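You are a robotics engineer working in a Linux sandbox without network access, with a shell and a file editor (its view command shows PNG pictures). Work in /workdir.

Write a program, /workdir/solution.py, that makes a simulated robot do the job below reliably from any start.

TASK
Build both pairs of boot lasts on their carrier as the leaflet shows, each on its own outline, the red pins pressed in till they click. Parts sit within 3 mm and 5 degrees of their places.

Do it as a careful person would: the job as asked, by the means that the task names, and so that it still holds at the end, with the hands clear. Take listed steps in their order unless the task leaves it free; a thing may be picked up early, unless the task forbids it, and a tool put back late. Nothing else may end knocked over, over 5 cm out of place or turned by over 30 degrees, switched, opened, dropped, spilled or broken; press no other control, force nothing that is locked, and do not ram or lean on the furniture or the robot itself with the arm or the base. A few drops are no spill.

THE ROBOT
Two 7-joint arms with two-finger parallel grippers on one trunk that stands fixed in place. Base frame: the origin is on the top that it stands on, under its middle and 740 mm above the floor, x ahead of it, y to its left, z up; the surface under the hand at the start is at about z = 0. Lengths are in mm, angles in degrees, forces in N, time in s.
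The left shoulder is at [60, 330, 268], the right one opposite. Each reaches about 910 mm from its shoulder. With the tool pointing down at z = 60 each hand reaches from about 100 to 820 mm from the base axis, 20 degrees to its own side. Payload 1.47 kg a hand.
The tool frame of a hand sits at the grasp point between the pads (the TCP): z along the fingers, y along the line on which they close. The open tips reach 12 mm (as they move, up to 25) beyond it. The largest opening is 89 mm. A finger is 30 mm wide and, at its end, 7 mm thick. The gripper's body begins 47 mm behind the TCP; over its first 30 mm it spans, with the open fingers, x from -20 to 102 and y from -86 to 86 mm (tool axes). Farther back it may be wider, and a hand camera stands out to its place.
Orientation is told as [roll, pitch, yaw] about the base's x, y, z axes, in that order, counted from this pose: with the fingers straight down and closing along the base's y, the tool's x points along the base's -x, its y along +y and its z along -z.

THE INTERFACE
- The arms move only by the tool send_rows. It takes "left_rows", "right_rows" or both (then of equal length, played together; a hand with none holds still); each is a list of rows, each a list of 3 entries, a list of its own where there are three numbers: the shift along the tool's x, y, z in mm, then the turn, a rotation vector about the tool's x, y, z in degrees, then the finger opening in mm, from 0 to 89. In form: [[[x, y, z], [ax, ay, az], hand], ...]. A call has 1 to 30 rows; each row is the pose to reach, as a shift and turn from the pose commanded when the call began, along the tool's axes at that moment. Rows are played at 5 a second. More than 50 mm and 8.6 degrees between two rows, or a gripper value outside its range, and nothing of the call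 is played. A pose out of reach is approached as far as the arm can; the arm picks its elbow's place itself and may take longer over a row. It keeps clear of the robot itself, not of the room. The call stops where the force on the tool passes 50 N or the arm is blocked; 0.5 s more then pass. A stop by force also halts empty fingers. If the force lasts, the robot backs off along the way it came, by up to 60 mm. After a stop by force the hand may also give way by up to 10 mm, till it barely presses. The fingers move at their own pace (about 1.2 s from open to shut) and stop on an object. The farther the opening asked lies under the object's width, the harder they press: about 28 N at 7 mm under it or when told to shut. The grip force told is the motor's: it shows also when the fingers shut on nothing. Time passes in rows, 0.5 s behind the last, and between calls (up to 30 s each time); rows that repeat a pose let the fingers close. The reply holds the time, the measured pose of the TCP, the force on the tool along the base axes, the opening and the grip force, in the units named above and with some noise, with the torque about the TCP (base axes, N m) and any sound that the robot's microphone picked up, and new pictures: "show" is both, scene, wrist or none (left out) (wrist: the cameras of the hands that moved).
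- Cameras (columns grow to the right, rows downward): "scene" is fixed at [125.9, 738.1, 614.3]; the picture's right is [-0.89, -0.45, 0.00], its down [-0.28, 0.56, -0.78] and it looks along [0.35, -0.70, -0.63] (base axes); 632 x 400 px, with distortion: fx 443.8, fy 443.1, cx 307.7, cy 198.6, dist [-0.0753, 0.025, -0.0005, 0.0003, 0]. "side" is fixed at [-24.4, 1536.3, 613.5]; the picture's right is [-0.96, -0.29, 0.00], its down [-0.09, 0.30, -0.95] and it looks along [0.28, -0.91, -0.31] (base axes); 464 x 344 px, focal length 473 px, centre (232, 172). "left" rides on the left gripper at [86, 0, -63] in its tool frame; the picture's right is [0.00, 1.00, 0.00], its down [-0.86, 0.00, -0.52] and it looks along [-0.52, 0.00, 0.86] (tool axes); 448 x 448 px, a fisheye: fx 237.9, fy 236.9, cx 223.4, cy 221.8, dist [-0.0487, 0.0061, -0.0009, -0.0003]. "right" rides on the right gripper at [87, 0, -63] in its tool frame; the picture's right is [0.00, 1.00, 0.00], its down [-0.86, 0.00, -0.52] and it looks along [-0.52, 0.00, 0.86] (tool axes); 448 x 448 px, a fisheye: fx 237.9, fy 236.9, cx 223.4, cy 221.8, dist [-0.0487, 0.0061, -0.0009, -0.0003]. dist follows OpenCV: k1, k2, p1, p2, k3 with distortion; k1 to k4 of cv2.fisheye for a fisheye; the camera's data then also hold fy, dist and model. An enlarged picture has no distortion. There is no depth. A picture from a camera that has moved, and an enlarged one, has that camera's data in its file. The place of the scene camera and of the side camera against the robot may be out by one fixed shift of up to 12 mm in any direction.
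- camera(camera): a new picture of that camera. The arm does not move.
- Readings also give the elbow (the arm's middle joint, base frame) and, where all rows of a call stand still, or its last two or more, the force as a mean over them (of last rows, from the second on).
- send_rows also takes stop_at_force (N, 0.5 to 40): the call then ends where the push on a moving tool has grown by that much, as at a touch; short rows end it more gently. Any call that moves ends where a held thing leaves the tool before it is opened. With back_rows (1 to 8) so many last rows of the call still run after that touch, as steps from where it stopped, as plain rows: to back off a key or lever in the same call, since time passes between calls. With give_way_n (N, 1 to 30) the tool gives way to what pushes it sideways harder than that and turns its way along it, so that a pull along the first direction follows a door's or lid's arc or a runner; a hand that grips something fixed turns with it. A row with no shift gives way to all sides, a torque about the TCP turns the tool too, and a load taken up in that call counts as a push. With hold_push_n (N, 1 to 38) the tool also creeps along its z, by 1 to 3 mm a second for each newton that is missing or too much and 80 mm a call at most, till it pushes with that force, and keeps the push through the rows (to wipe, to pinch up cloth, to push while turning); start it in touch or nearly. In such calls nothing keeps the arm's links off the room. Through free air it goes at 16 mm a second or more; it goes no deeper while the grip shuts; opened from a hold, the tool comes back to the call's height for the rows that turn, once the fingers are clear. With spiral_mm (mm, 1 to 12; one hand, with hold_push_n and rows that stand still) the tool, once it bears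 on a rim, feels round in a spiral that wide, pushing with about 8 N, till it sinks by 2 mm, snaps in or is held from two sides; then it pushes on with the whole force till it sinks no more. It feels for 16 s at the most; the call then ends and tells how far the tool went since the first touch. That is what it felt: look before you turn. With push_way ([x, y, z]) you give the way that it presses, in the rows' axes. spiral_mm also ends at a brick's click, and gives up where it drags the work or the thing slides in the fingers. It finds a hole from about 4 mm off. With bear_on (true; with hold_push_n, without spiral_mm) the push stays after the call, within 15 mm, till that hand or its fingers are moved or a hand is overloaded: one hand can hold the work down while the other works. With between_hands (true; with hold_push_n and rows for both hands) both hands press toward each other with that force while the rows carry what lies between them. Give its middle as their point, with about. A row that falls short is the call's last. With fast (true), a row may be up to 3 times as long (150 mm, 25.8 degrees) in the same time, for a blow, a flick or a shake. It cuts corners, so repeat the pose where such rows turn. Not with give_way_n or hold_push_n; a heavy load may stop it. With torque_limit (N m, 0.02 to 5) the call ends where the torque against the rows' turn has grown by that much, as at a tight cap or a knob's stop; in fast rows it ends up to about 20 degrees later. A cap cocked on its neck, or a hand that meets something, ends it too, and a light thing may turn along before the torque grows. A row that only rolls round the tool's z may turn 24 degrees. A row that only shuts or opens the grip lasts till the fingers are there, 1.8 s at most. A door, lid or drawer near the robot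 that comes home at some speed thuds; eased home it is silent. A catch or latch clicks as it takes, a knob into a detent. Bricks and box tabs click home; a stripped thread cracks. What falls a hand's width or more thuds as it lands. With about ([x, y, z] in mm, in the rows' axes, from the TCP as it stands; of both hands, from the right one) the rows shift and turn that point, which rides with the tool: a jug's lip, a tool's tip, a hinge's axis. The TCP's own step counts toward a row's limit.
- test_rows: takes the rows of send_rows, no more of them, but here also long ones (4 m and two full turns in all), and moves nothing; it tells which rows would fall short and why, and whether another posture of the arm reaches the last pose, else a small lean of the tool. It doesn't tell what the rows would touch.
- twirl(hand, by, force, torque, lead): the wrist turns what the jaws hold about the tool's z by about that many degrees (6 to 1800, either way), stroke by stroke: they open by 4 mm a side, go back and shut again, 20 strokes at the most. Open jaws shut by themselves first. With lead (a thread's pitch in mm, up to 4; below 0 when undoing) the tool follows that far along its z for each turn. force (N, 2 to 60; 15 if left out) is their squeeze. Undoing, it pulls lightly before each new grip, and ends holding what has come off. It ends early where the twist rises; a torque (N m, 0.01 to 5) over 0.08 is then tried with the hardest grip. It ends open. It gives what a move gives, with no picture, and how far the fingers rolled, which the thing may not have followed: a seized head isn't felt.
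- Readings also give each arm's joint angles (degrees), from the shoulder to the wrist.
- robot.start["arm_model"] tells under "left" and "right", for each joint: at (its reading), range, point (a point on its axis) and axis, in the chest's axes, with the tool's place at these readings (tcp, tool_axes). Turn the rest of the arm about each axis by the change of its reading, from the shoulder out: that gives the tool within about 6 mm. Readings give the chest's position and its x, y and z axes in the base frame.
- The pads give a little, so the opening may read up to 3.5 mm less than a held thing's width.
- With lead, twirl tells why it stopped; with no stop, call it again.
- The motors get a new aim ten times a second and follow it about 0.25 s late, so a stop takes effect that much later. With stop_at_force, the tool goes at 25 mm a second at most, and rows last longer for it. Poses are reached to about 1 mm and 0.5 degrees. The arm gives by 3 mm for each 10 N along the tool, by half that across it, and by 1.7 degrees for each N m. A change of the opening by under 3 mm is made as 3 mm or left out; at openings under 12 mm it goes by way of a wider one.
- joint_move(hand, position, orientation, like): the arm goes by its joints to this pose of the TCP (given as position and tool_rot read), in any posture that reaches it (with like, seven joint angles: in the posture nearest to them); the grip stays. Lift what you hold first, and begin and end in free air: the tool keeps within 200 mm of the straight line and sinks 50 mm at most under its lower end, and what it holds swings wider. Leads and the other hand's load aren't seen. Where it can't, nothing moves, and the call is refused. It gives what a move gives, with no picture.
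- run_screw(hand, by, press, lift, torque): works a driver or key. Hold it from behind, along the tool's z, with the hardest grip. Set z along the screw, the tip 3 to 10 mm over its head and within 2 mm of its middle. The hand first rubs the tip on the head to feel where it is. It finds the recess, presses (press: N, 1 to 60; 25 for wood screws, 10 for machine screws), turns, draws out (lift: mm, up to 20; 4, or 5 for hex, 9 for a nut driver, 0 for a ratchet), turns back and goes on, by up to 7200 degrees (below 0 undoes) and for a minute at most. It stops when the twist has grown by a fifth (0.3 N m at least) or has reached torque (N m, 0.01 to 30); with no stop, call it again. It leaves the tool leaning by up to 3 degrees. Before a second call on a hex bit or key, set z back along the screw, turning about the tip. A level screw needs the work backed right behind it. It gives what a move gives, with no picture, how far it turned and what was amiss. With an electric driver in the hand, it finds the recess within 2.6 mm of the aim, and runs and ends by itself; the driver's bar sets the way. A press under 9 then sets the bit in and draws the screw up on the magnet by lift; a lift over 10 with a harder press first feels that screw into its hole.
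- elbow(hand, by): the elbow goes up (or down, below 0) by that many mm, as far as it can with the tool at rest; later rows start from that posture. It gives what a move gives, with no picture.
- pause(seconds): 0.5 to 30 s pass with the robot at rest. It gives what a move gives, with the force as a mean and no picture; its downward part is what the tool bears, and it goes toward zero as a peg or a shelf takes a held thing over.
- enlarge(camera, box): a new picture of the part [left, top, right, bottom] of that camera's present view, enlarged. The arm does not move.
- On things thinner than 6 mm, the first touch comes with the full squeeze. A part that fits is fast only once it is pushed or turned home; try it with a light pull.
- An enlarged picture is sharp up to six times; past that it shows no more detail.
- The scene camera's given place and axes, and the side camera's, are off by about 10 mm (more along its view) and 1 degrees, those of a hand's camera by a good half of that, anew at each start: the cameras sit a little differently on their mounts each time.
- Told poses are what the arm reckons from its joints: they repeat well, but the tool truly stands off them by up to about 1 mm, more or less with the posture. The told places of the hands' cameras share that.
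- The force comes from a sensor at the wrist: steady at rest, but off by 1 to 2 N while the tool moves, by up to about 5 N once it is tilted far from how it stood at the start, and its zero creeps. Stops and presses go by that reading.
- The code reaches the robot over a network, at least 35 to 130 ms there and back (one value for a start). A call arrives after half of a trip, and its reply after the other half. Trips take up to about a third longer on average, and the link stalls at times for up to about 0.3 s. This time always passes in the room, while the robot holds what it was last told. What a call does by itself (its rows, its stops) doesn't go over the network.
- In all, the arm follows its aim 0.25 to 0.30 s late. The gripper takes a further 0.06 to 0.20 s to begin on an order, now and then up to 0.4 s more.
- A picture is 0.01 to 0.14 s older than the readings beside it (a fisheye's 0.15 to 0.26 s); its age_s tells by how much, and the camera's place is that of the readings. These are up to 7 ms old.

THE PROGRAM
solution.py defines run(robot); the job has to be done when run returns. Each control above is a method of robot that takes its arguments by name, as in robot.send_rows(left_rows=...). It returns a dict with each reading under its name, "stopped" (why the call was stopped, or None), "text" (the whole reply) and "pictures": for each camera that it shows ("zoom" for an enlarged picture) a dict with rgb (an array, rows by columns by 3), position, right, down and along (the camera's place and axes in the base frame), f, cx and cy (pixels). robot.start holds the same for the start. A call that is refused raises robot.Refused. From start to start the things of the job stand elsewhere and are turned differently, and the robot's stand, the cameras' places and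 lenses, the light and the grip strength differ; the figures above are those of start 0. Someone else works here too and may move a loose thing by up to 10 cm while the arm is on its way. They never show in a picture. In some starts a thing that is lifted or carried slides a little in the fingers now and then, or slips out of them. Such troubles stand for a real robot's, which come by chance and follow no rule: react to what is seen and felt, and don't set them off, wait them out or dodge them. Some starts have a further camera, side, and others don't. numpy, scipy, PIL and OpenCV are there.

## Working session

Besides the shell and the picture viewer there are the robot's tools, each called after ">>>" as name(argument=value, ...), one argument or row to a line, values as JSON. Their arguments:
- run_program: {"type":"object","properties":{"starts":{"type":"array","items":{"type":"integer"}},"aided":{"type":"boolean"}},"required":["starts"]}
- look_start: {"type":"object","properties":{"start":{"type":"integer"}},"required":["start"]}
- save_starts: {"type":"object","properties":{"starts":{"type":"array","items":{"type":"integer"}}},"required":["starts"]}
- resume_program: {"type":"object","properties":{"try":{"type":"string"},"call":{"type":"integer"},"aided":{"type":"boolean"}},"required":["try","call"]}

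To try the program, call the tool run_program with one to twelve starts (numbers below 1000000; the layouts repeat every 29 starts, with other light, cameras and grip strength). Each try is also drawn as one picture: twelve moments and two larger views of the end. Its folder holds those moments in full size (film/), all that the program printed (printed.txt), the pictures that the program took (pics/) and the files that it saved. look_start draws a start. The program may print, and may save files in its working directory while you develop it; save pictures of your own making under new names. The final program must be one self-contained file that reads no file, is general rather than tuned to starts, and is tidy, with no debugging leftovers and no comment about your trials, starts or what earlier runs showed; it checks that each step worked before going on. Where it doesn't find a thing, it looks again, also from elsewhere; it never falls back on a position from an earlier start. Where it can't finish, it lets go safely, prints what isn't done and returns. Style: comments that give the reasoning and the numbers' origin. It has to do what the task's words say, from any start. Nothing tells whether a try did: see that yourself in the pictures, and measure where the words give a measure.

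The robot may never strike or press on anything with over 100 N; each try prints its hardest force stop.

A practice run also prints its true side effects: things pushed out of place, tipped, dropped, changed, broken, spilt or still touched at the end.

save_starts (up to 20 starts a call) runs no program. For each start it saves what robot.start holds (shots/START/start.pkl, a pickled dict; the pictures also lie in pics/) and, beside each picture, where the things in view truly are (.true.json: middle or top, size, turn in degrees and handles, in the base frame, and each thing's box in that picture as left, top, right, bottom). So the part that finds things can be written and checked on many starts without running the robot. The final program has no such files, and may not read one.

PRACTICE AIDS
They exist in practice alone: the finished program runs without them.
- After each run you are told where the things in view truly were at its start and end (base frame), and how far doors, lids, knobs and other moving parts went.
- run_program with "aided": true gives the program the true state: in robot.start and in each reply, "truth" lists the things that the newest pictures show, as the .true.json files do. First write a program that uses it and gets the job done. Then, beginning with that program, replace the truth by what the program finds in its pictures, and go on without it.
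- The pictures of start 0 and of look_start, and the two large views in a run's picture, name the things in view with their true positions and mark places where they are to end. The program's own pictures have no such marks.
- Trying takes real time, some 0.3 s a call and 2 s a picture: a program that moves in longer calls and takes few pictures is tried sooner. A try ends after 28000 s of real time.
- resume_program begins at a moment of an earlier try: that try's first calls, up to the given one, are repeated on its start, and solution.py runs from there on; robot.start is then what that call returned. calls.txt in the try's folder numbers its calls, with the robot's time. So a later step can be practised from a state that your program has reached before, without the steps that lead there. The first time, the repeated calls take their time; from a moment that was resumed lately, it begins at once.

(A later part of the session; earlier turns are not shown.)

```bash
cd /workdir && sed -n 1,370p src/e_job.py
```

```text
# ---------------------------------------------------------------- the job

ORDER = ("heel piece", "forepart", "instep block", "pin")       # the leaflet's steps
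# How far above home a part meets its peg, slot or hole.
ENTRY = {"heel piece": PEG_TOP, "forepart": 73.5, "instep block": 43.5, "pin": PIN_SHAFT}
CATCH = 7           # a pin rests this far above home, or up to 4 more, till it is pressed
DOVETAILED = ("forepart", "instep block")
# Their way in: heights over the entry, and offsets toward the toe. The flat face must pass the
# heel's top edge; below the tenon's 4 mm taper the part runs against the heel, because drawn
# 1 mm forward the 15 degree flanks lock themselves. Once down, it is eased forward again.
DOVETAIL_WAY = (-8, -4, -1.5), (-0.9, 0, 1.3)
EASE_FORWARD = 1.4
FEELERS = ((0, 0), (1.2, 0), (-1.2, 0), (0, 1.3), (0, -1.3))    # offsets to try, ahead and aside
CLEAR_Z = 102       # a heel piece on the carrier stands 87 high
TOUCH = 6           # N; the force reading wanders by 1 to 2 while the tool moves
HARDEST = 40        # N; push fits take up to 35, and the robot stops at 50
TRIES = 12          # grips for one seat, counting those that only turn the part over


def log(*a): pass


class Job:
    def __init__(self, robot):
        self.link, self.bench = Link(robot), Bench()
        self.arms = [Arm(self.link, self.bench, side) for side in ("left", "right")]
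        self.arm = None         # the one at work; the other is parked
        self.hold = None        # the held part's pose in the tool frame
        self.grip = 0           # the opening at which it was gripped
        self.parts, shapes = {}, {}
        for kind in ORDER:
            for seat, (colour, foot) in enumerate(Carrier.FEET):
                shape = Pin() if kind == "pin" else Piece(kind, colour, foot * (kind == "forepart"))
                self.parts[kind, seat] = shapes.setdefault(shape.name, shape)
        self.grasps = {shape: grasps_on(shape) for shape in shapes.values()}
        self.trouble = "a part does not go home"
        self.last_seen = {}     # for each shape, where a part of it went missing

    def missing(self):
        return (Counter(self.parts.values())
                - Counter(thing.shape for thing in self.bench.things()))

    def lose(self, part):
        self.last_seen[part.shape] = part.centre * (1, 1, 0)
        if part in self.bench.loose:
            self.bench.loose.remove(part)
        if part is self.bench.held:
            self.bench.held = None

    # ------------------------------------------------------------ getting about

    def clear_height(self, tool):
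        """The TCP's height at which the hand, so turned, and what it holds clear everything."""
        low = moved(tool, hand_corners(40))[:, 2].min()
        if self.bench.held:
            low = min(low, lowest(self.bench.held.shape, tool @ self.hold))
        return CLEAR_Z + tool[2, 3] - low

    def above(self, tool):
        return at_height(tool, self.clear_height(tool))

    def travel(self, target):
        arm = self.arm
        height = max(map(self.clear_height, [arm.tool] + arm.way(arm.tool, target, 100)))
        if abs(arm.read("joint angles")[2]) > (60 if self.bench.held else 30):
            # Rows let the elbow wander, in time as far as a joint's end.
            high = at_height(target, max(target[2, 3], height + 55))
            arm.travel(high, height)
            arm.straighten(high)
        arm.travel(target, height)

    def park(self):
        """Out to the arm's own side, so far that its elbow does not lean into the other's way."""
        place = np.r_[self.arm.shoulder + (340, 300 * self.arm.sign), 300]
        self.travel(self.bench.off_wall(upright(place, 0)))

    def use(self, arm):
        if arm is not self.arm:
            self.arm = self.arms[arm is self.arms[0]]
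            self.park()
            self.arm = arm

    def viewpoint(self, point, bearing, height):
        """The upright pose at that height whose camera aims at the point, as near as it reaches."""
        tool = upright((0, 0, height), bearing)
        camera = tool @ self.arm.mount
        hit = camera[:3, 3] + camera[:3, 2] * (point[2] - camera[2, 3]) / camera[2, 2]
        place = np.clip((point - hit)[:2], (170, -700), (560, 700))     # off trunk and leaflet
        out = place - self.arm.shoulder
        tool[:2, 3] = self.arm.shoulder + unit(out) * np.clip(norm(out), NEAREST, 740 - height / 2)
        return self.bench.off_wall(tool)

    # ------------------------------------------------------------ looking

    def refit(self, view, thing, spread, search, least=GOOD_FIT):
        """Corrects the thing's pose by the picture; returns whether it was found there."""
        frame, share = fit(view, thing.shape, thing.frame, spread, search, self.bench.things(thing))
        if share > least and thing is self.bench.carrier:
            self.bench.move_carrier(frame)
        elif share > least:
            thing.frame = frame
        return share > least

    def spot_carrier(self):
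        """Finds the empty carrier, from where the hand is or else from over the table."""
        carrier = self.bench.carrier
        for side in (None, 100, -100, 350):
            if side is not None:
                self.travel(self.viewpoint(np.array([330, side * self.arm.sign, 0]), 0, 290))
            view = self.arm.glance()
            rough = find_carrier(view, carrier.shape)
            if rough is not None:
                carrier.frame, share = fit(view, carrier.shape, rough, (15, 15, 15, 2, 2, 5), 20)
                if share > GOOD_FIT:
                    return
        raise Setback("the carrier is not to be seen")

    def calibrate(self, arm):
        """Finds how the camera truly sits on the hand, from four views round the carrier."""
        carrier, sightings = self.bench.carrier, []
        self.use(arm)
        self.spot_carrier()
        centre = carrier.centre
        for turn, height, aside in ((-130, 210, 60), (-45, 140, -40), (45, 210, -40), (130, 140, 60)):
            self.travel(self.viewpoint(centre + (0, aside * arm.sign, 0),
                                       arm.bearing(centre) + arm.sign * turn, height))
            view = arm.zoom(centre[None], 0.75 * height)
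            for shift in sorted(np.mgrid[-24:25:12, -24:25:12, 0:1].reshape(3, -1).T, key=norm):
                frame, share = fit(view, carrier.shape, pose(shift) @ carrier.frame,
                                   (15, 15, 15, 2, 2, 5), 16)
                if share > 0.8:
                    sightings.append((view.tool, inv(view.frame) @ frame))
                    break
        if len(sightings) == 4:
            mount, frame, misfit = calibrated(arm.mount, sightings, carrier.shape)
            log("cal", arm.side, inv(arm.mount) @ mount, frame, misfit)
            if misfit < 0.8:
                arm.mount, carrier.frame = mount, frame
                return
        raise Setback("the views of the carrier do not agree")

    def follow_carrier(self, view):
        """Finds the carrier again in a wide picture, also if someone has moved it by 10 cm."""
        bench, carrier = self.bench, self.bench.carrier
        was, best, best_share = carrier.frame, carrier.frame, 0.7
        shifts = sorted(np.mgrid[-100:101:25, -100:101:25, -1:2].reshape(3, -1).T * (1, 1, 18),
                        key=norm)
        for x, y, turn in shifts:
            bench.move_carrier(pose((x, y, 0)) @ was @ pose(turn=(0, 0, turn)))
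            others = bench.things(carrier)
            if len(visible_edges(view, carrier.shape, carrier.frame, others)[0]) < 50:
                if x == y == turn == 0:
                    break       # too little of it is in this picture to tell
                continue
            frame, share = fit(view, carrier.shape, carrier.frame, (20, 20, 0.5, 0.1, 0.1, 10),
                               20, others)
            if share > best_share:
                best, best_share = frame, share
            if share > 0.85:
                break
        bench.move_carrier(best)

    def survey(self, point, bearing):
        """Looks down on the table round the point, and brings the list of parts up to date."""
        bench = self.bench
        self.use(min(self.arms, key=lambda arm: arm.reach(point) - 150 * (arm is self.arm)))
        arm, lookout = self.arm, self.viewpoint(point, bearing, 290)
        # A second view from 80 mm aside tells parts from their likenesses up on the leaflet.
        swing = -np.copysign(np.degrees(80 / arm.reach(lookout[:3, 3])), arm.bearing(lookout[:3, 3]))
        self.travel(turned_about(np.r_[arm.shoulder, 0], (0, 0, swing)) @ lookout)
        witness = arm.glance()
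        arm.opening = OPEN
        self.travel(lookout)
        wide = arm.glance()
        self.follow_carrier(wide)
        for part in list(bench.loose):
            share = coloured(wide, part, bench.things(part))
            if share is not None and share < 0.85:
                self.lose(part)
        for colour in ("yellow", "blue", "red"):
            spots = [spot for spot in patches(wide, colour, bench.things())
                     if spot[0] > -30 and abs(spot[1] - point[1]) < 230 and norm(spot - point) < 400]
            spots.sort(key=lambda spot: norm(spot - point))
            views = {}
            for askew, index in np.ndindex(2, min(len(spots), 6)):
                shapes = [shape for shape in self.missing() if shape.colour == colour
                          and (shape in self.last_seen or not askew)]
                if not shapes or askew and (index not in views or norm(spots[index] - point) > 160):
                    continue
                if not askew:
                    views[index] = arm.zoom(spots[index][None], 55 if colour == "red" else 80)
                part = recognise(views[index], spots[index], shapes, bench.things(), askew)
                log("spot", colour, askew, spots[index], part and (part.shape.name, coloured(witness, part, bench.things())), part and part.frame)
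                if part and self.is_real(part, witness):
                    self.enlist(part, views.pop(index))
        bench.map_table(wide)
        bench.map_heights()

    def is_real(self, part, witness):
        """Whether the second view bears the part out, and no known thing is in its place."""
        share, core = coloured(witness, part, self.bench.things()), part.cloud[::5]
        return ((share is None or share > 0.7) and lowest(part.shape, part.frame) > -20
                and all(thing.shape.solid(moved(inv(thing.frame), core), -1).mean() < 0.4
                        for thing in self.bench.loose + list(self.bench.built.values())
                        if thing.shape.colour == part.shape.colour))

    def enlist(self, part, view):
        bench = self.bench
        if part.shape.kind == "pin" and tilt(part.frame) < 12 and not bench.on_carrier(part.centre, 0):
            # Only a holder keeps a pin upright, which tells its height better than its size does.
            head = view.on_level(view.project(moved(part.frame, (0, 0, 40))), TRAY_Z + 40)
            part.frame = pose(head - (0, 0, 40))
            bench.holders = [holder for holder in bench.holders
                             if not close(holder.frame, part.frame, 20, 180)]
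            bench.holders.append(Thing(Holder(), part.frame))
        bench.loose.append(part)

    def search(self, shape):
        """Looks for a missing part where it was last seen, then all over the table."""
        def at_hand():
            return any(part.shape is shape for part in self.bench.loose)

        if shape in self.last_seen:
            point = self.last_seen[shape]
            for bearing in (0, 100, -100):
                if shape in self.missing():
                    self.attempt(self.survey, point, bearing)
            del self.last_seen[shape]
        for bearing, x in ((0, 300), (80, 350), (-80, 250)):
            for y in (-550, -300, 0, 300, 550):
                if not at_hand():
                    self.last_seen[shape] = np.array([x, y, 0])
                    self.attempt(self.survey, self.last_seen[shape], bearing)
        if not at_hand():
            raise Setback("it is nowhere to be seen")

    def look_at_held(self):
        """Measures how the part lies in the fingers; it may have slid or swung between them."""
        arm, part = self.arm, self.bench.held
        part.frame = arm.tool @ self.hold
        if arm.width < 3:
            raise Slipped("the part slipped out of the fingers")
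        others = [thing for thing in self.bench.built.values()
                  if norm(thing.centre - part.centre) < thing.shape.radius + part.shape.radius]
        view = arm.zoom(part.cloud, 6)
        best, best_share = fit(view, part.shape, part.frame, (2, 2, 2, 4, 4, 4), 3, others)
        if best_share < 0.75:
            view = arm.zoom(part.cloud, 20)
            for x, z, swing in product((-8, 0, 8), range(-6, 19, 6), range(-45, 46, 15)):
                slip = pose((x, 0, z)) @ turned_about((0, 0, 15), (0, swing, 0))
                frame, share = fit(view, part.shape, view.tool @ slip @ self.hold,
                                   (6, 6, 6, 10, 10, 10), 5, others)
                if share > best_share + 0.03:
                    best, best_share = fit(view, part.shape, frame, (2, 2, 2, 4, 4, 4), 2, others)
        if best_share < SHADED_FIT:
            raise Setback("the part is not to be made out in the hand")
        part.frame, self.hold = best, inv(view.tool) @ best
        log("hold", pose(turn=(180, 0, 0)) @ self.hold, arm.width, best_share)

    def guide(self, kind, seat):
        """The built part whose slot or hole takes this one."""
        return {"heel piece": None, "pin": ("instep block", seat)}.get(kind, ("heel piece", seat))

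    def home(self, kind, seat):
        """The part's place: on its outline, but following the slot or hole that takes it."""
        bench = self.bench
        frame = bench.carrier.frame @ bench.carrier.shape.seats[seat]
        guide = bench.built.get(self.guide(kind, seat))
        if guide:
            mouth = (HOLE_X, 0, LEDGE_Z) if kind == "pin" else (-4, 0, 70)
            frame = pose(np.r_[moved(guide.frame, mouth)[:2], frame[2, 3] + mouth[2]],
                         (0, 0, heading(guide.frame))) @ pose(np.negative(mouth))
        return frame @ pose((HOLE_X, 0, LEDGE_Z - PIN_SHAFT)) if kind == "pin" else frame

    def peephole(self, over, guide):
        """A pose near this one from which the camera sees the guide past the part in the hand."""
        def merit(tool):
            view = View(arm.lens, tool, arm.mount, arm.width)
            held = Thing(self.bench.held.shape, tool @ self.hold)
            twist = abs(wrapped(arm.wrist_at(tool)) - wrapped(arm.wrist_at(over)))
            return (min(view.shows(guide.cloud[::4], [held], 2).mean(), 0.9) - twist / 2000
                    - norm((tool - over)[:3, 3]) / 1000 - abs(arm.reach(tool[:3, 3]) - 400) / 2000
                    - self.bench.hindrance(tool, [self.grip], self.bench.held) / 10)

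        arm = self.arm
        return max((pose(guide.frame[:3, :3] @ (back, aside, 0) * (1, 1, 0)) @ over
                    for back in (0, -30, -60) for aside in range(-100, 101, 25)), key=merit)

    def look_at_seat(self, kind, seat, tool):
        """Carries the part toward that pose of the tool, and measures the seat from there."""
        bench, guide = self.bench, self.bench.built.get(self.guide(kind, seat))
        on_carrier = inv(bench.carrier.frame) @ tool
        for _ in range(3):
            over = self.above(bench.carrier.frame @ on_carrier)
            self.travel(self.peephole(over, guide) if guide else over)
            self.look_at_held()
            if guide:
                # It stands flat on the carrier, so only its place and turn are in doubt.
                found = self.refit(self.arm.zoom(guide.cloud, 8), guide, (3, 3, 0.5, 0.5, 0.5, 3), 4)
            else:
                outline = moved(bench.carrier.frame, bench.carrier.shape.outlines[seat][1])
                found = self.refit(self.arm.zoom(outline, 25), bench.carrier,
                                   (3, 3, 0.5, 0.1, 0.1, 2), 6)
            if found:
                return
            self.follow_carrier(self.arm.glance())
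        if guide:
            self.lose(bench.built.pop(self.guide(kind, seat)))
        raise Setback("the seat is not as it was")

    # ------------------------------------------------------------ taking and laying down

    def fitting(self, arm, kind, seat, hold, width, margin):
        """(Cost, tool pose at home) of fitting the part as it is held."""
        def surcharge(tool):
            return self.bench.hindrance(tool, [width, width + 8], self.bench.held, margin)

        tools = [frame @ inv(hold) for frame in alike(self.parts[kind, seat], self.home(kind, seat))]
        options = [(lean_cost(tool) + arm.strain(tool), tool) for tool in tools if lean(tool) < 46]
        if kind == "pin":   # a pin may be let go part way in, as it is pressed anyway
            options += [(cost + short / 3, raised(tool, short))
                        for cost, tool in options for short in (8, 16)]
        return (cheapest(options, surcharge) + (tools[0],))[:2]

    def choose_grasp(self, parts, task):
        """(Cost, arm, part, tool pose, grasp) of the best way to take one of these parts."""
        shape, bench, outlooks = parts[0].shape, self.bench, {}

        def surcharge(arm, part, tool, grasp):
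            floor = max(lowest(shape, part.frame), 0) + 2 * (shape.kind != "pin")
            if (headroom(tool, grasp.width, min(floor, CARRIER_Z + 2)) < 0
                    or any(arm is other and close(tool, tried, 25, 12)
                           for other, tried in bench.unreachable)):
                return np.inf
            cost = self.approach(part, tool, grasp)[0]
            key = arm, id(grasp)
            if cost < np.inf and key not in outlooks:
                ways = layings(shape, grasp.hold, grasp.width, 18)
                if task:
                    bench.loose.remove(part)
                    ways.append(self.fitting(arm, *task, grasp.hold, grasp.width, 2))
                    bench.loose.append(part)
                outlooks[key] = min((way[0] for way in ways), default=np.inf)
            return cost + outlooks.get(key, 0)

        options = []
        for part in parts:
            # What has fallen on the carrier goes first, as it may be in the way.
            wait = 0 if bench.on_carrier(part.centre, 10) else 50
            for frame in alike(shape, part.frame):
                for grasp in self.grasps[shape]:
                    tool = frame @ inv(grasp.hold)
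                    if lean(tool) < STEEPEST and abs(tool[2, 1]) < 0.7:
                        options += [(grasp.cost + lean_cost(tool) + 4 * tool[2, 1] ** 2
                                     + arm.strain(tool) + 0.1 * (arm is not self.arm) + wait,
                                     arm, part, tool, grasp) for arm in self.arms]
        return cheapest(options, surcharge)

    def approach(self, part, tool, grasp):
        """(Cost, opening) for coming down on the part: 9 mm to spare a side, or 4 if cramped."""
        return cheapest([(0, min(grasp.width + 18, OPEN)), (1, grasp.width + 8)],
                        lambda opening: self.bench.hindrance(tool, [grasp.width, opening], part))

    def pick(self, parts, task):
        """Takes one of the parts, choosing anew if it has moved or the arm does not reach."""
        bench = self.bench
        for _ in range(12):
            cost, *choice = self.choose_grasp(parts, task)
            if not choice:
                self.nudge(parts[0])
```

```bash
cd /workdir && sed -n 371,720p src/e_job.py
```

```text
                break
            arm, part, tool, grasp = choice
            log("grasp", cost, arm.side, part.frame, "tool", tool, "hold", grasp.hold, grasp.width)
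            part.frame = tool @ grasp.hold
            opening = self.approach(part, tool, grasp)[1]
            self.use(arm)
            arm.opening = min(opening + 20, OPEN)
            if not self.attempt(self.hover, tool):
                bench.unreachable.append((arm, tool))
                continue
            self.locate(part, 12, GOOD_FIT)
            if close(part.frame @ inv(grasp.hold), tool, 5, 6):
                arm.opening = opening
                bench.letdowns.append(tool)     # until it has worked
                self.close_on(part, grasp)
                bench.letdowns.pop()
                return
        raise Setback("the fingers cannot get at the part")

    def choose_push(self, part):
        def surcharge(arm, tool, shift):
            return max(self.bench.hindrance(pose(share * shift) @ tool, [0], part)
                       for share in np.linspace(0, 1, 4))

        return cheapest([(cost + arm.strain(tool), arm, tool, shift) for arm in self.arms
                         for cost, tool, shift in self.bench.pushes(part)], surcharge)[1:]

    def nudge(self, part):
        """Pushes a part that the fingers cannot get round into the open; it is then looked for."""
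        choice = self.choose_push(part)
        self.lose(part)
        if choice:
            arm, tool, shift = choice
            log("nudge", arm.side, tool, shift)
            self.bench.letdowns.append(tool)    # a second push is to be a different one
            self.use(arm)
            arm.opening = 0
            self.hover(tool)
            if arm.move(tool, 5, stop_at_force=TOUCH):
                arm.move(pose(shift) @ tool, 3, stop_at_force=TOUCH)
                arm.move(pose(-shift / 15) @ arm.tool)
            arm.move(raised(arm.tool, 45))

    def hover(self, tool):
        """Goes to stand over that pose, if the arm can get down to it."""
        near = backed_off(tool, 45)
        over = raised(self.above(near), 8)
        self.travel(self.arm.gate(over))
        if not self.arm.reaches([over, near, tool]):
            raise Setback("the part is out of reach")
        if not close(self.arm.tool, over, 4, 2):
            self.arm.move(over)

    def locate(self, part, margin, least):
        """Measures a loose part's pose anew, from close by."""
        standing = part.shape.kind == "pin" and tilt(part.frame) < 3
        spread = (5, 5, 0.7, 0.5, 0.5, 0.1) if standing else (5, 5, 4, 3, 3, 5)
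        view = self.arm.zoom(part.cloud, margin)
        if not any(self.refit(view, part, spread, search, share)
                   for search, share in ((4, GOOD_FIT), (9, GOOD_FIT), (4, least))):
            self.lose(part)
            raise Setback("the part is not where it was")

    def close_on(self, part, grasp):
        arm, tool = self.arm, part.frame @ inv(grasp.hold)
        near = backed_off(tool, 45)
        try:
            if not arm.play(arm.way(arm.tool, near, 5) + arm.way(near, tool, 5) + [tool],
                            stop_at_force=TOUCH):
                arm.move(raised(arm.tool, 1))
            self.locate(part, 6, SHADED_FIT)
            # A little short will do, as where a finger rests on a tray's rim.
            if not close(part.frame @ inv(grasp.hold), arm.tool, 4 if grasp.width < 20 else 8, 12):
                raise Setback("the fingers did not get round the part")
            opening = arm.opening
            arm.set_fingers(0)
            log("gripped", grasp.width, arm.width)
            if abs(arm.width - grasp.width) > 5:
                arm.set_fingers(opening)
                self.lose(part)
                raise Setback("the fingers did not close on the part")
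        except Setback:
            arm.move(backed_off(arm.tool, 45))
            raise
        self.bench.loose.remove(part)
        self.bench.held, self.hold, self.grip = part, inv(arm.tool) @ part.frame, arm.width

    def lay_down(self):
        """Sets the held part on the bare table, as nearly upright as this grip allows."""
        arm, bench, part = self.arm, self.bench, self.bench.held
        # More slack than the plan had, as the part never lies in the fingers just as planned.
        ways = layings(part.shape, self.hold, self.grip, 28)[:4]
        if not ways:    # then just as it hangs in the upright hand
            tool = upright((0, 0, 0), 0)
            ways = [(0, raised(tool, max(26, -lowest(part.shape, tool @ self.hold))))]
        spots = sorted(bench.free_spots(part.shape.radius + 10), key=lambda spot: spot[0]
                       + arm.strain(upright(spot[1], 0)) + norm(spot[1] - bench.carrier.centre) / 200)
        options = []
        for rank, (_, spot) in enumerate(spots[:20]):
            for (cost, tool), yaw in product(ways, range(0, 360, 30)):
                tool = pose(spot, (0, 0, yaw)) @ tool
                options.append((cost + rank / 20 + arm.strain(tool)
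                                + abs(wrapped(arm.wrist_at(tool))) / 200, tool))
        cost, *choice = cheapest(
            options, lambda tool: bench.hindrance(tool, [min(self.grip + 18, OPEN)], part))
        if not choice:
            raise Setback("there is no room to lay the part down")
        tool, = choice
        log("lay", cost, tool, "part", tool @ self.hold)
        bench.letdowns.append(tool)     # should it come to that again, then in another way
        self.travel(self.above(tool))
        near = raised(tool, 8)
        arm.play(arm.way(arm.tool, near, 5) + arm.way(near, raised(tool, -9), 1.5), stop_at_force=4)
        log("laid", inv(tool) @ arm.tool)
        if arm.tool[2, 3] - tool[2, 3] > 25:
            raise Setback("the part did not come down to the table")
        self.let_go(16)

    def let_go(self, by):
        arm, part = self.arm, self.bench.held
        part.frame = arm.tool @ self.hold
        self.lose(part)
        arm.set_fingers(self.grip + by)
        arm.move(backed_off(arm.tool, 45), 20)

    # ------------------------------------------------------------ fitting

    def aim(self, kind, seat, height, ahead=0, aside=0):
        """The tool pose that puts the held part that high on its way in, and that far off it."""
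        home, spin = self.home(kind, seat), 0
        if kind == "pin":       # it keeps its turn about its own axis
            spin = wrapped(heading(self.arm.tool @ self.hold) - heading(home))
        if kind in DOVETAILED:
            ahead += np.interp(height - ENTRY[kind], *DOVETAIL_WAY)
        return home @ pose((ahead, aside, height), (0, 0, spin)) @ inv(self.hold)

    def feed(self, kind, seat, stations, feeler, force):
        """Takes the part through these (height, mm a row). Returns whether it met nothing."""
        frames = [self.arm.tool]
        for height, step in stations:
            frames += self.arm.way(frames[-1], self.aim(kind, seat, height, *feeler), step)
        return self.arm.play(frames[1:] + frames[-1:], stop_at_force=force)

    def height_of(self, frame, kind, seat):
        """How far above its home a part stands."""
        centre = self.parts[kind, seat].centre
        return (moved(frame, centre) - moved(self.home(kind, seat), centre))[2]

    def enter(self, kind, seat):
        """Starts the held part on its peg or in its slot. Returns False if this grip won't do."""
        arm, entry = self.arm, ENTRY[kind]
        for feeler in ((0, 0), *FEELERS):
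            cost, tool = self.fitting(arm, kind, seat, self.hold, self.grip, 0)
            if cost == np.inf:
                return False
            self.look_at_seat(kind, seat, tool)
            arm.travel(self.aim(kind, seat, entry + 12), arm.tool[2, 3])
            before = self.hold
            self.look_at_held()
            if not close(before, self.hold, 3, 4):
                continue
            stations = (entry + 6, 3), (entry - 1.5, 1.5), (entry - 4, 1.5), (entry - 8, 2)
            free = self.feed(kind, seat, stations, feeler, TOUCH)
            before = self.hold
            self.look_at_held()     # caught on the rim, it may swing in the grip at little force
            if kind == "pin" and close(before, self.hold, 4, 8):
                self.hold = before  # with its tip out of sight, so small a change means nothing
            log("in", inv(self.home(kind, seat)) @ arm.tool @ self.hold, arm.read("wrist_force"))
            if free and close(arm.tool, self.aim(kind, seat, entry - 8), 3.5, 4):
                return True
            arm.move(raised(arm.tool, 25), 5)
        raise Setback("the part does not find its way in")

    def sink(self, kind, seat):
        """Slides the held part down till it rests, and lets go.

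        One that sticks is left there too: pulled out, it would take the heel piece along.
        """
        arm = self.arm
        # With a slanting grip the hand may not get that far, and a pin drops the rest of the way.
        tool = self.fitting(arm, kind, seat, self.hold, self.grip, 0)[1]
        short = self.height_of(tool @ self.hold, kind, seat)
        bottom = short if short > 1 else -8
        height = self.height_of(arm.tool @ self.hold, kind, seat)
        for count, (ahead, aside) in enumerate(FEELERS):
            feeler = (-abs(ahead) if kind in DOVETAILED else ahead), aside
            # Slowly from where the instep block meets the forepart's step, which is 9 high.
            stations = (height + 2 * bool(count), 2), (max(min(height, 13), bottom), 4), (bottom, 1.5)
            self.feed(kind, seat, stations, feeler, TOUCH + count)
            height = self.height_of(arm.tool @ self.hold, kind, seat)
            log("sunk", inv(self.home(kind, seat)) @ arm.tool @ self.hold, arm.read("wrist_force"))
            if height < max(short, CATCH * (kind == "pin")) + 4:
                if kind in DOVETAILED:
                    self.square_up(kind, seat, height)
                break
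        self.let_go(8)

    def square_up(self, kind, seat, height):
        """Lines the part up with its outline; the heel piece has 2 degrees of play on its peg."""
        home = self.home(kind, seat)
        askew = wrapped(heading(home) - heading(self.home("heel piece", seat)))
        self.arm.move(turned_about(home[:3, 3], (0, 0, -askew))
                      @ self.aim(kind, seat, height, EASE_FORWARD))

    def seated(self, kind, seat):
        """The part that stands in this seat, at whatever height, or None."""
        shape, home = self.parts[kind, seat], self.home(kind, seat)
        self.arm.opening = max(self.arm.opening, 50)
        # From over its middle, or over the deck of a forepart, where its sharp edges are.
        self.travel(upright(np.r_[moved(home, np.minimum(shape.centre, 22))[:2], 150], heading(home)))
        view = self.arm.zoom(moved(raised(home, 5), shape.corners), 14)
        best, best_share = None, GOOD_FIT
        # The narrow search keeps to the part's edge where the printed outline runs beside it.
        for height, search in product(range(0, int(ENTRY[kind]), 4), (1.5, 4)):
            frame, share = fit(view, shape, raised(home, height),
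                               search * np.array([0.5, 0.5, 1, 0.6, 0.6, 0.4]), search,
                               self.bench.things())
            if share > best_share and norm((frame - home)[:2] @ np.r_[shape.centre, 1]) < 5:
                best, best_share = Thing(shape, frame), share
        log("seated", best_share, best and inv(home) @ best.frame, self.link.snaps)
        return best

    def settle(self, kind, seat):
        """Checks that the part is home, after pressing it if it is a pin. Returns one that is not."""
        bench = self.bench
        for presses in range(3):
            part = self.seated(kind, seat)
            if not part:
                return None
            height = self.height_of(part.frame, kind, seat)
            pins = sum(thing.shape is part.shape for thing in bench.built.values())
            clicked = height < CATCH / 2 and (self.link.snaps > pins or presses)
            if clicked if kind == "pin" else height < 2.5:
                bench.built[kind, seat] = part
                self.last_seen.pop(part.shape, None)
                return None
            if presses == 2 or kind != "pin":
                return part
            self.press(raised(self.home(kind, seat), height))

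    def press(self, pin):
        """Pushes on the pin with the shut fingertips, harder by steps till it snaps in."""
        arm, snaps = self.arm, self.link.snaps
        arm.set_fingers(0)
        # 9 mm toward the toe, so that the 30 mm wide fingers keep off the block behind the pin.
        touch = upright(moved(pin, (9, 0, PIN_LENGTH + fingertip(0))), heading(pin))
        unloaded, near = arm.read("wrist_force"), raised(touch, 4)
        arm.play(arm.way(arm.tool, near, 5) + arm.way(near, raised(touch, -8), 1), stop_at_force=3)
        # The arm is a spring of some 0.7 mm a newton, so a step of 4 mm adds 6 N. It yields
        # sideways too, which each step takes out again lest the pin be cocked.
        pushed = np.zeros(3)
        for _ in range(14):
            force = arm.read("wrist_force") - unloaded
            log("pressed", round(force[2]), inv(touch) @ arm.tool, force, pushed, self.link.snaps - snaps)
            if self.link.snaps > snaps or force[2] > HARDEST or not close(arm.tool, touch, 20, 8):
                break
            step = np.r_[(0.6 * force - 0.7 * (arm.tool - touch)[:3, 3])[:2], -4]
            arm.move(pose(step) @ arm.tool, 3)
            pushed += step
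        arm.move(pose(-pushed) @ arm.tool, 8)
        arm.move(raised(arm.tool, 30))

    def build(self, kind, seat):
        """One try at one seat; it may get no further than turning the part over."""
        bench, shape, stuck = self.bench, self.parts[kind, seat], None
        place = moved(self.home(kind, seat), shape.centre)
        if shape in self.last_seen and norm((self.last_seen[shape] - place)[:2]) < 30:
            stuck = self.settle(kind, seat)
            if (kind, seat) in bench.built:
                return
        if stuck:
            bench.loose.append(stuck)
            try:
                self.pick([stuck], (kind, seat))
            finally:
                if stuck is not bench.held:
                    self.lose(stuck)
        else:
            self.search(shape)
            self.pick([part for part in bench.loose if part.shape is shape], (kind, seat))
            if not self.enter(kind, seat):
                self.travel(self.above(self.arm.tool))
                self.look_at_held()
                return self.lay_down()
        self.sink(kind, seat)
        self.settle(kind, seat)

    def attempt(self, step, *arguments):
        """Runs a step, and returns whether it came to its end."""
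        try:
            step(*arguments)
            return True
        except Setback as setback:
            log("SETBACK", step.__name__, setback)
            self.trouble = setback
            if self.bench.held and (isinstance(setback, Slipped) or self.arm.width < 3):
                self.bench.held.frame = self.arm.tool @ self.hold
                self.lose(self.bench.held)
            return False

    def empty_hand(self):
        """Lays down what is still held; failing that, lowers it right here till it touches."""
        def lower():
            self.arm.move(at_height(self.arm.tool, 20), 3, stop_at_force=4)
            self.let_go(16)

        for step in [self.lay_down] * 4 + [lower]:
            if self.bench.held:
                self.attempt(step)

    def take_stock(self):
        """Finds the wall, the carrier, the parts and how the cameras sit. Returns whether it did."""
        for arm in self.arms:   # from their first poses the cameras look toward the wall
            self.bench.map_table(arm.glance())
        for arm in self.arms:
            if not any(self.attempt(self.calibrate, arm) for _ in range(4)):
                return False
            # The trays flank the carrier.
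            self.attempt(self.survey, self.bench.carrier.centre + (-60, 290 * arm.sign, 0), 0)
        return True

    def work(self):
        bench = self.bench
        if not self.take_stock():
            return
        tries = Counter()
        while True:
            todo = [task for task in self.parts if task not in bench.built]
            due = [task for task in todo if task[0] == todo[0][0] and tries[task] < TRIES]
            if not due or bench.held:
                return
            # After four tries a seat waits for the others of its step, which may clear its way.
            task = min(due, key=lambda task: tries[task] // 4)
            tries[task] += 1
            log("=====", task, self.parts[task].name, tries[task])
            self.attempt(self.build, *task)
            self.empty_hand()


def run(robot):
    job = Job(robot)
    job.work()
    job.attempt(job.park)
    undone = [f"{kind} of the {' '.join(Carrier.FEET[seat])} last"
              for kind, seat in job.parts if (kind, seat) not in job.bench.built]
    if undone:
        print(f"Not done: {', '.join(undone)}. The last trouble: {job.trouble}.")
```

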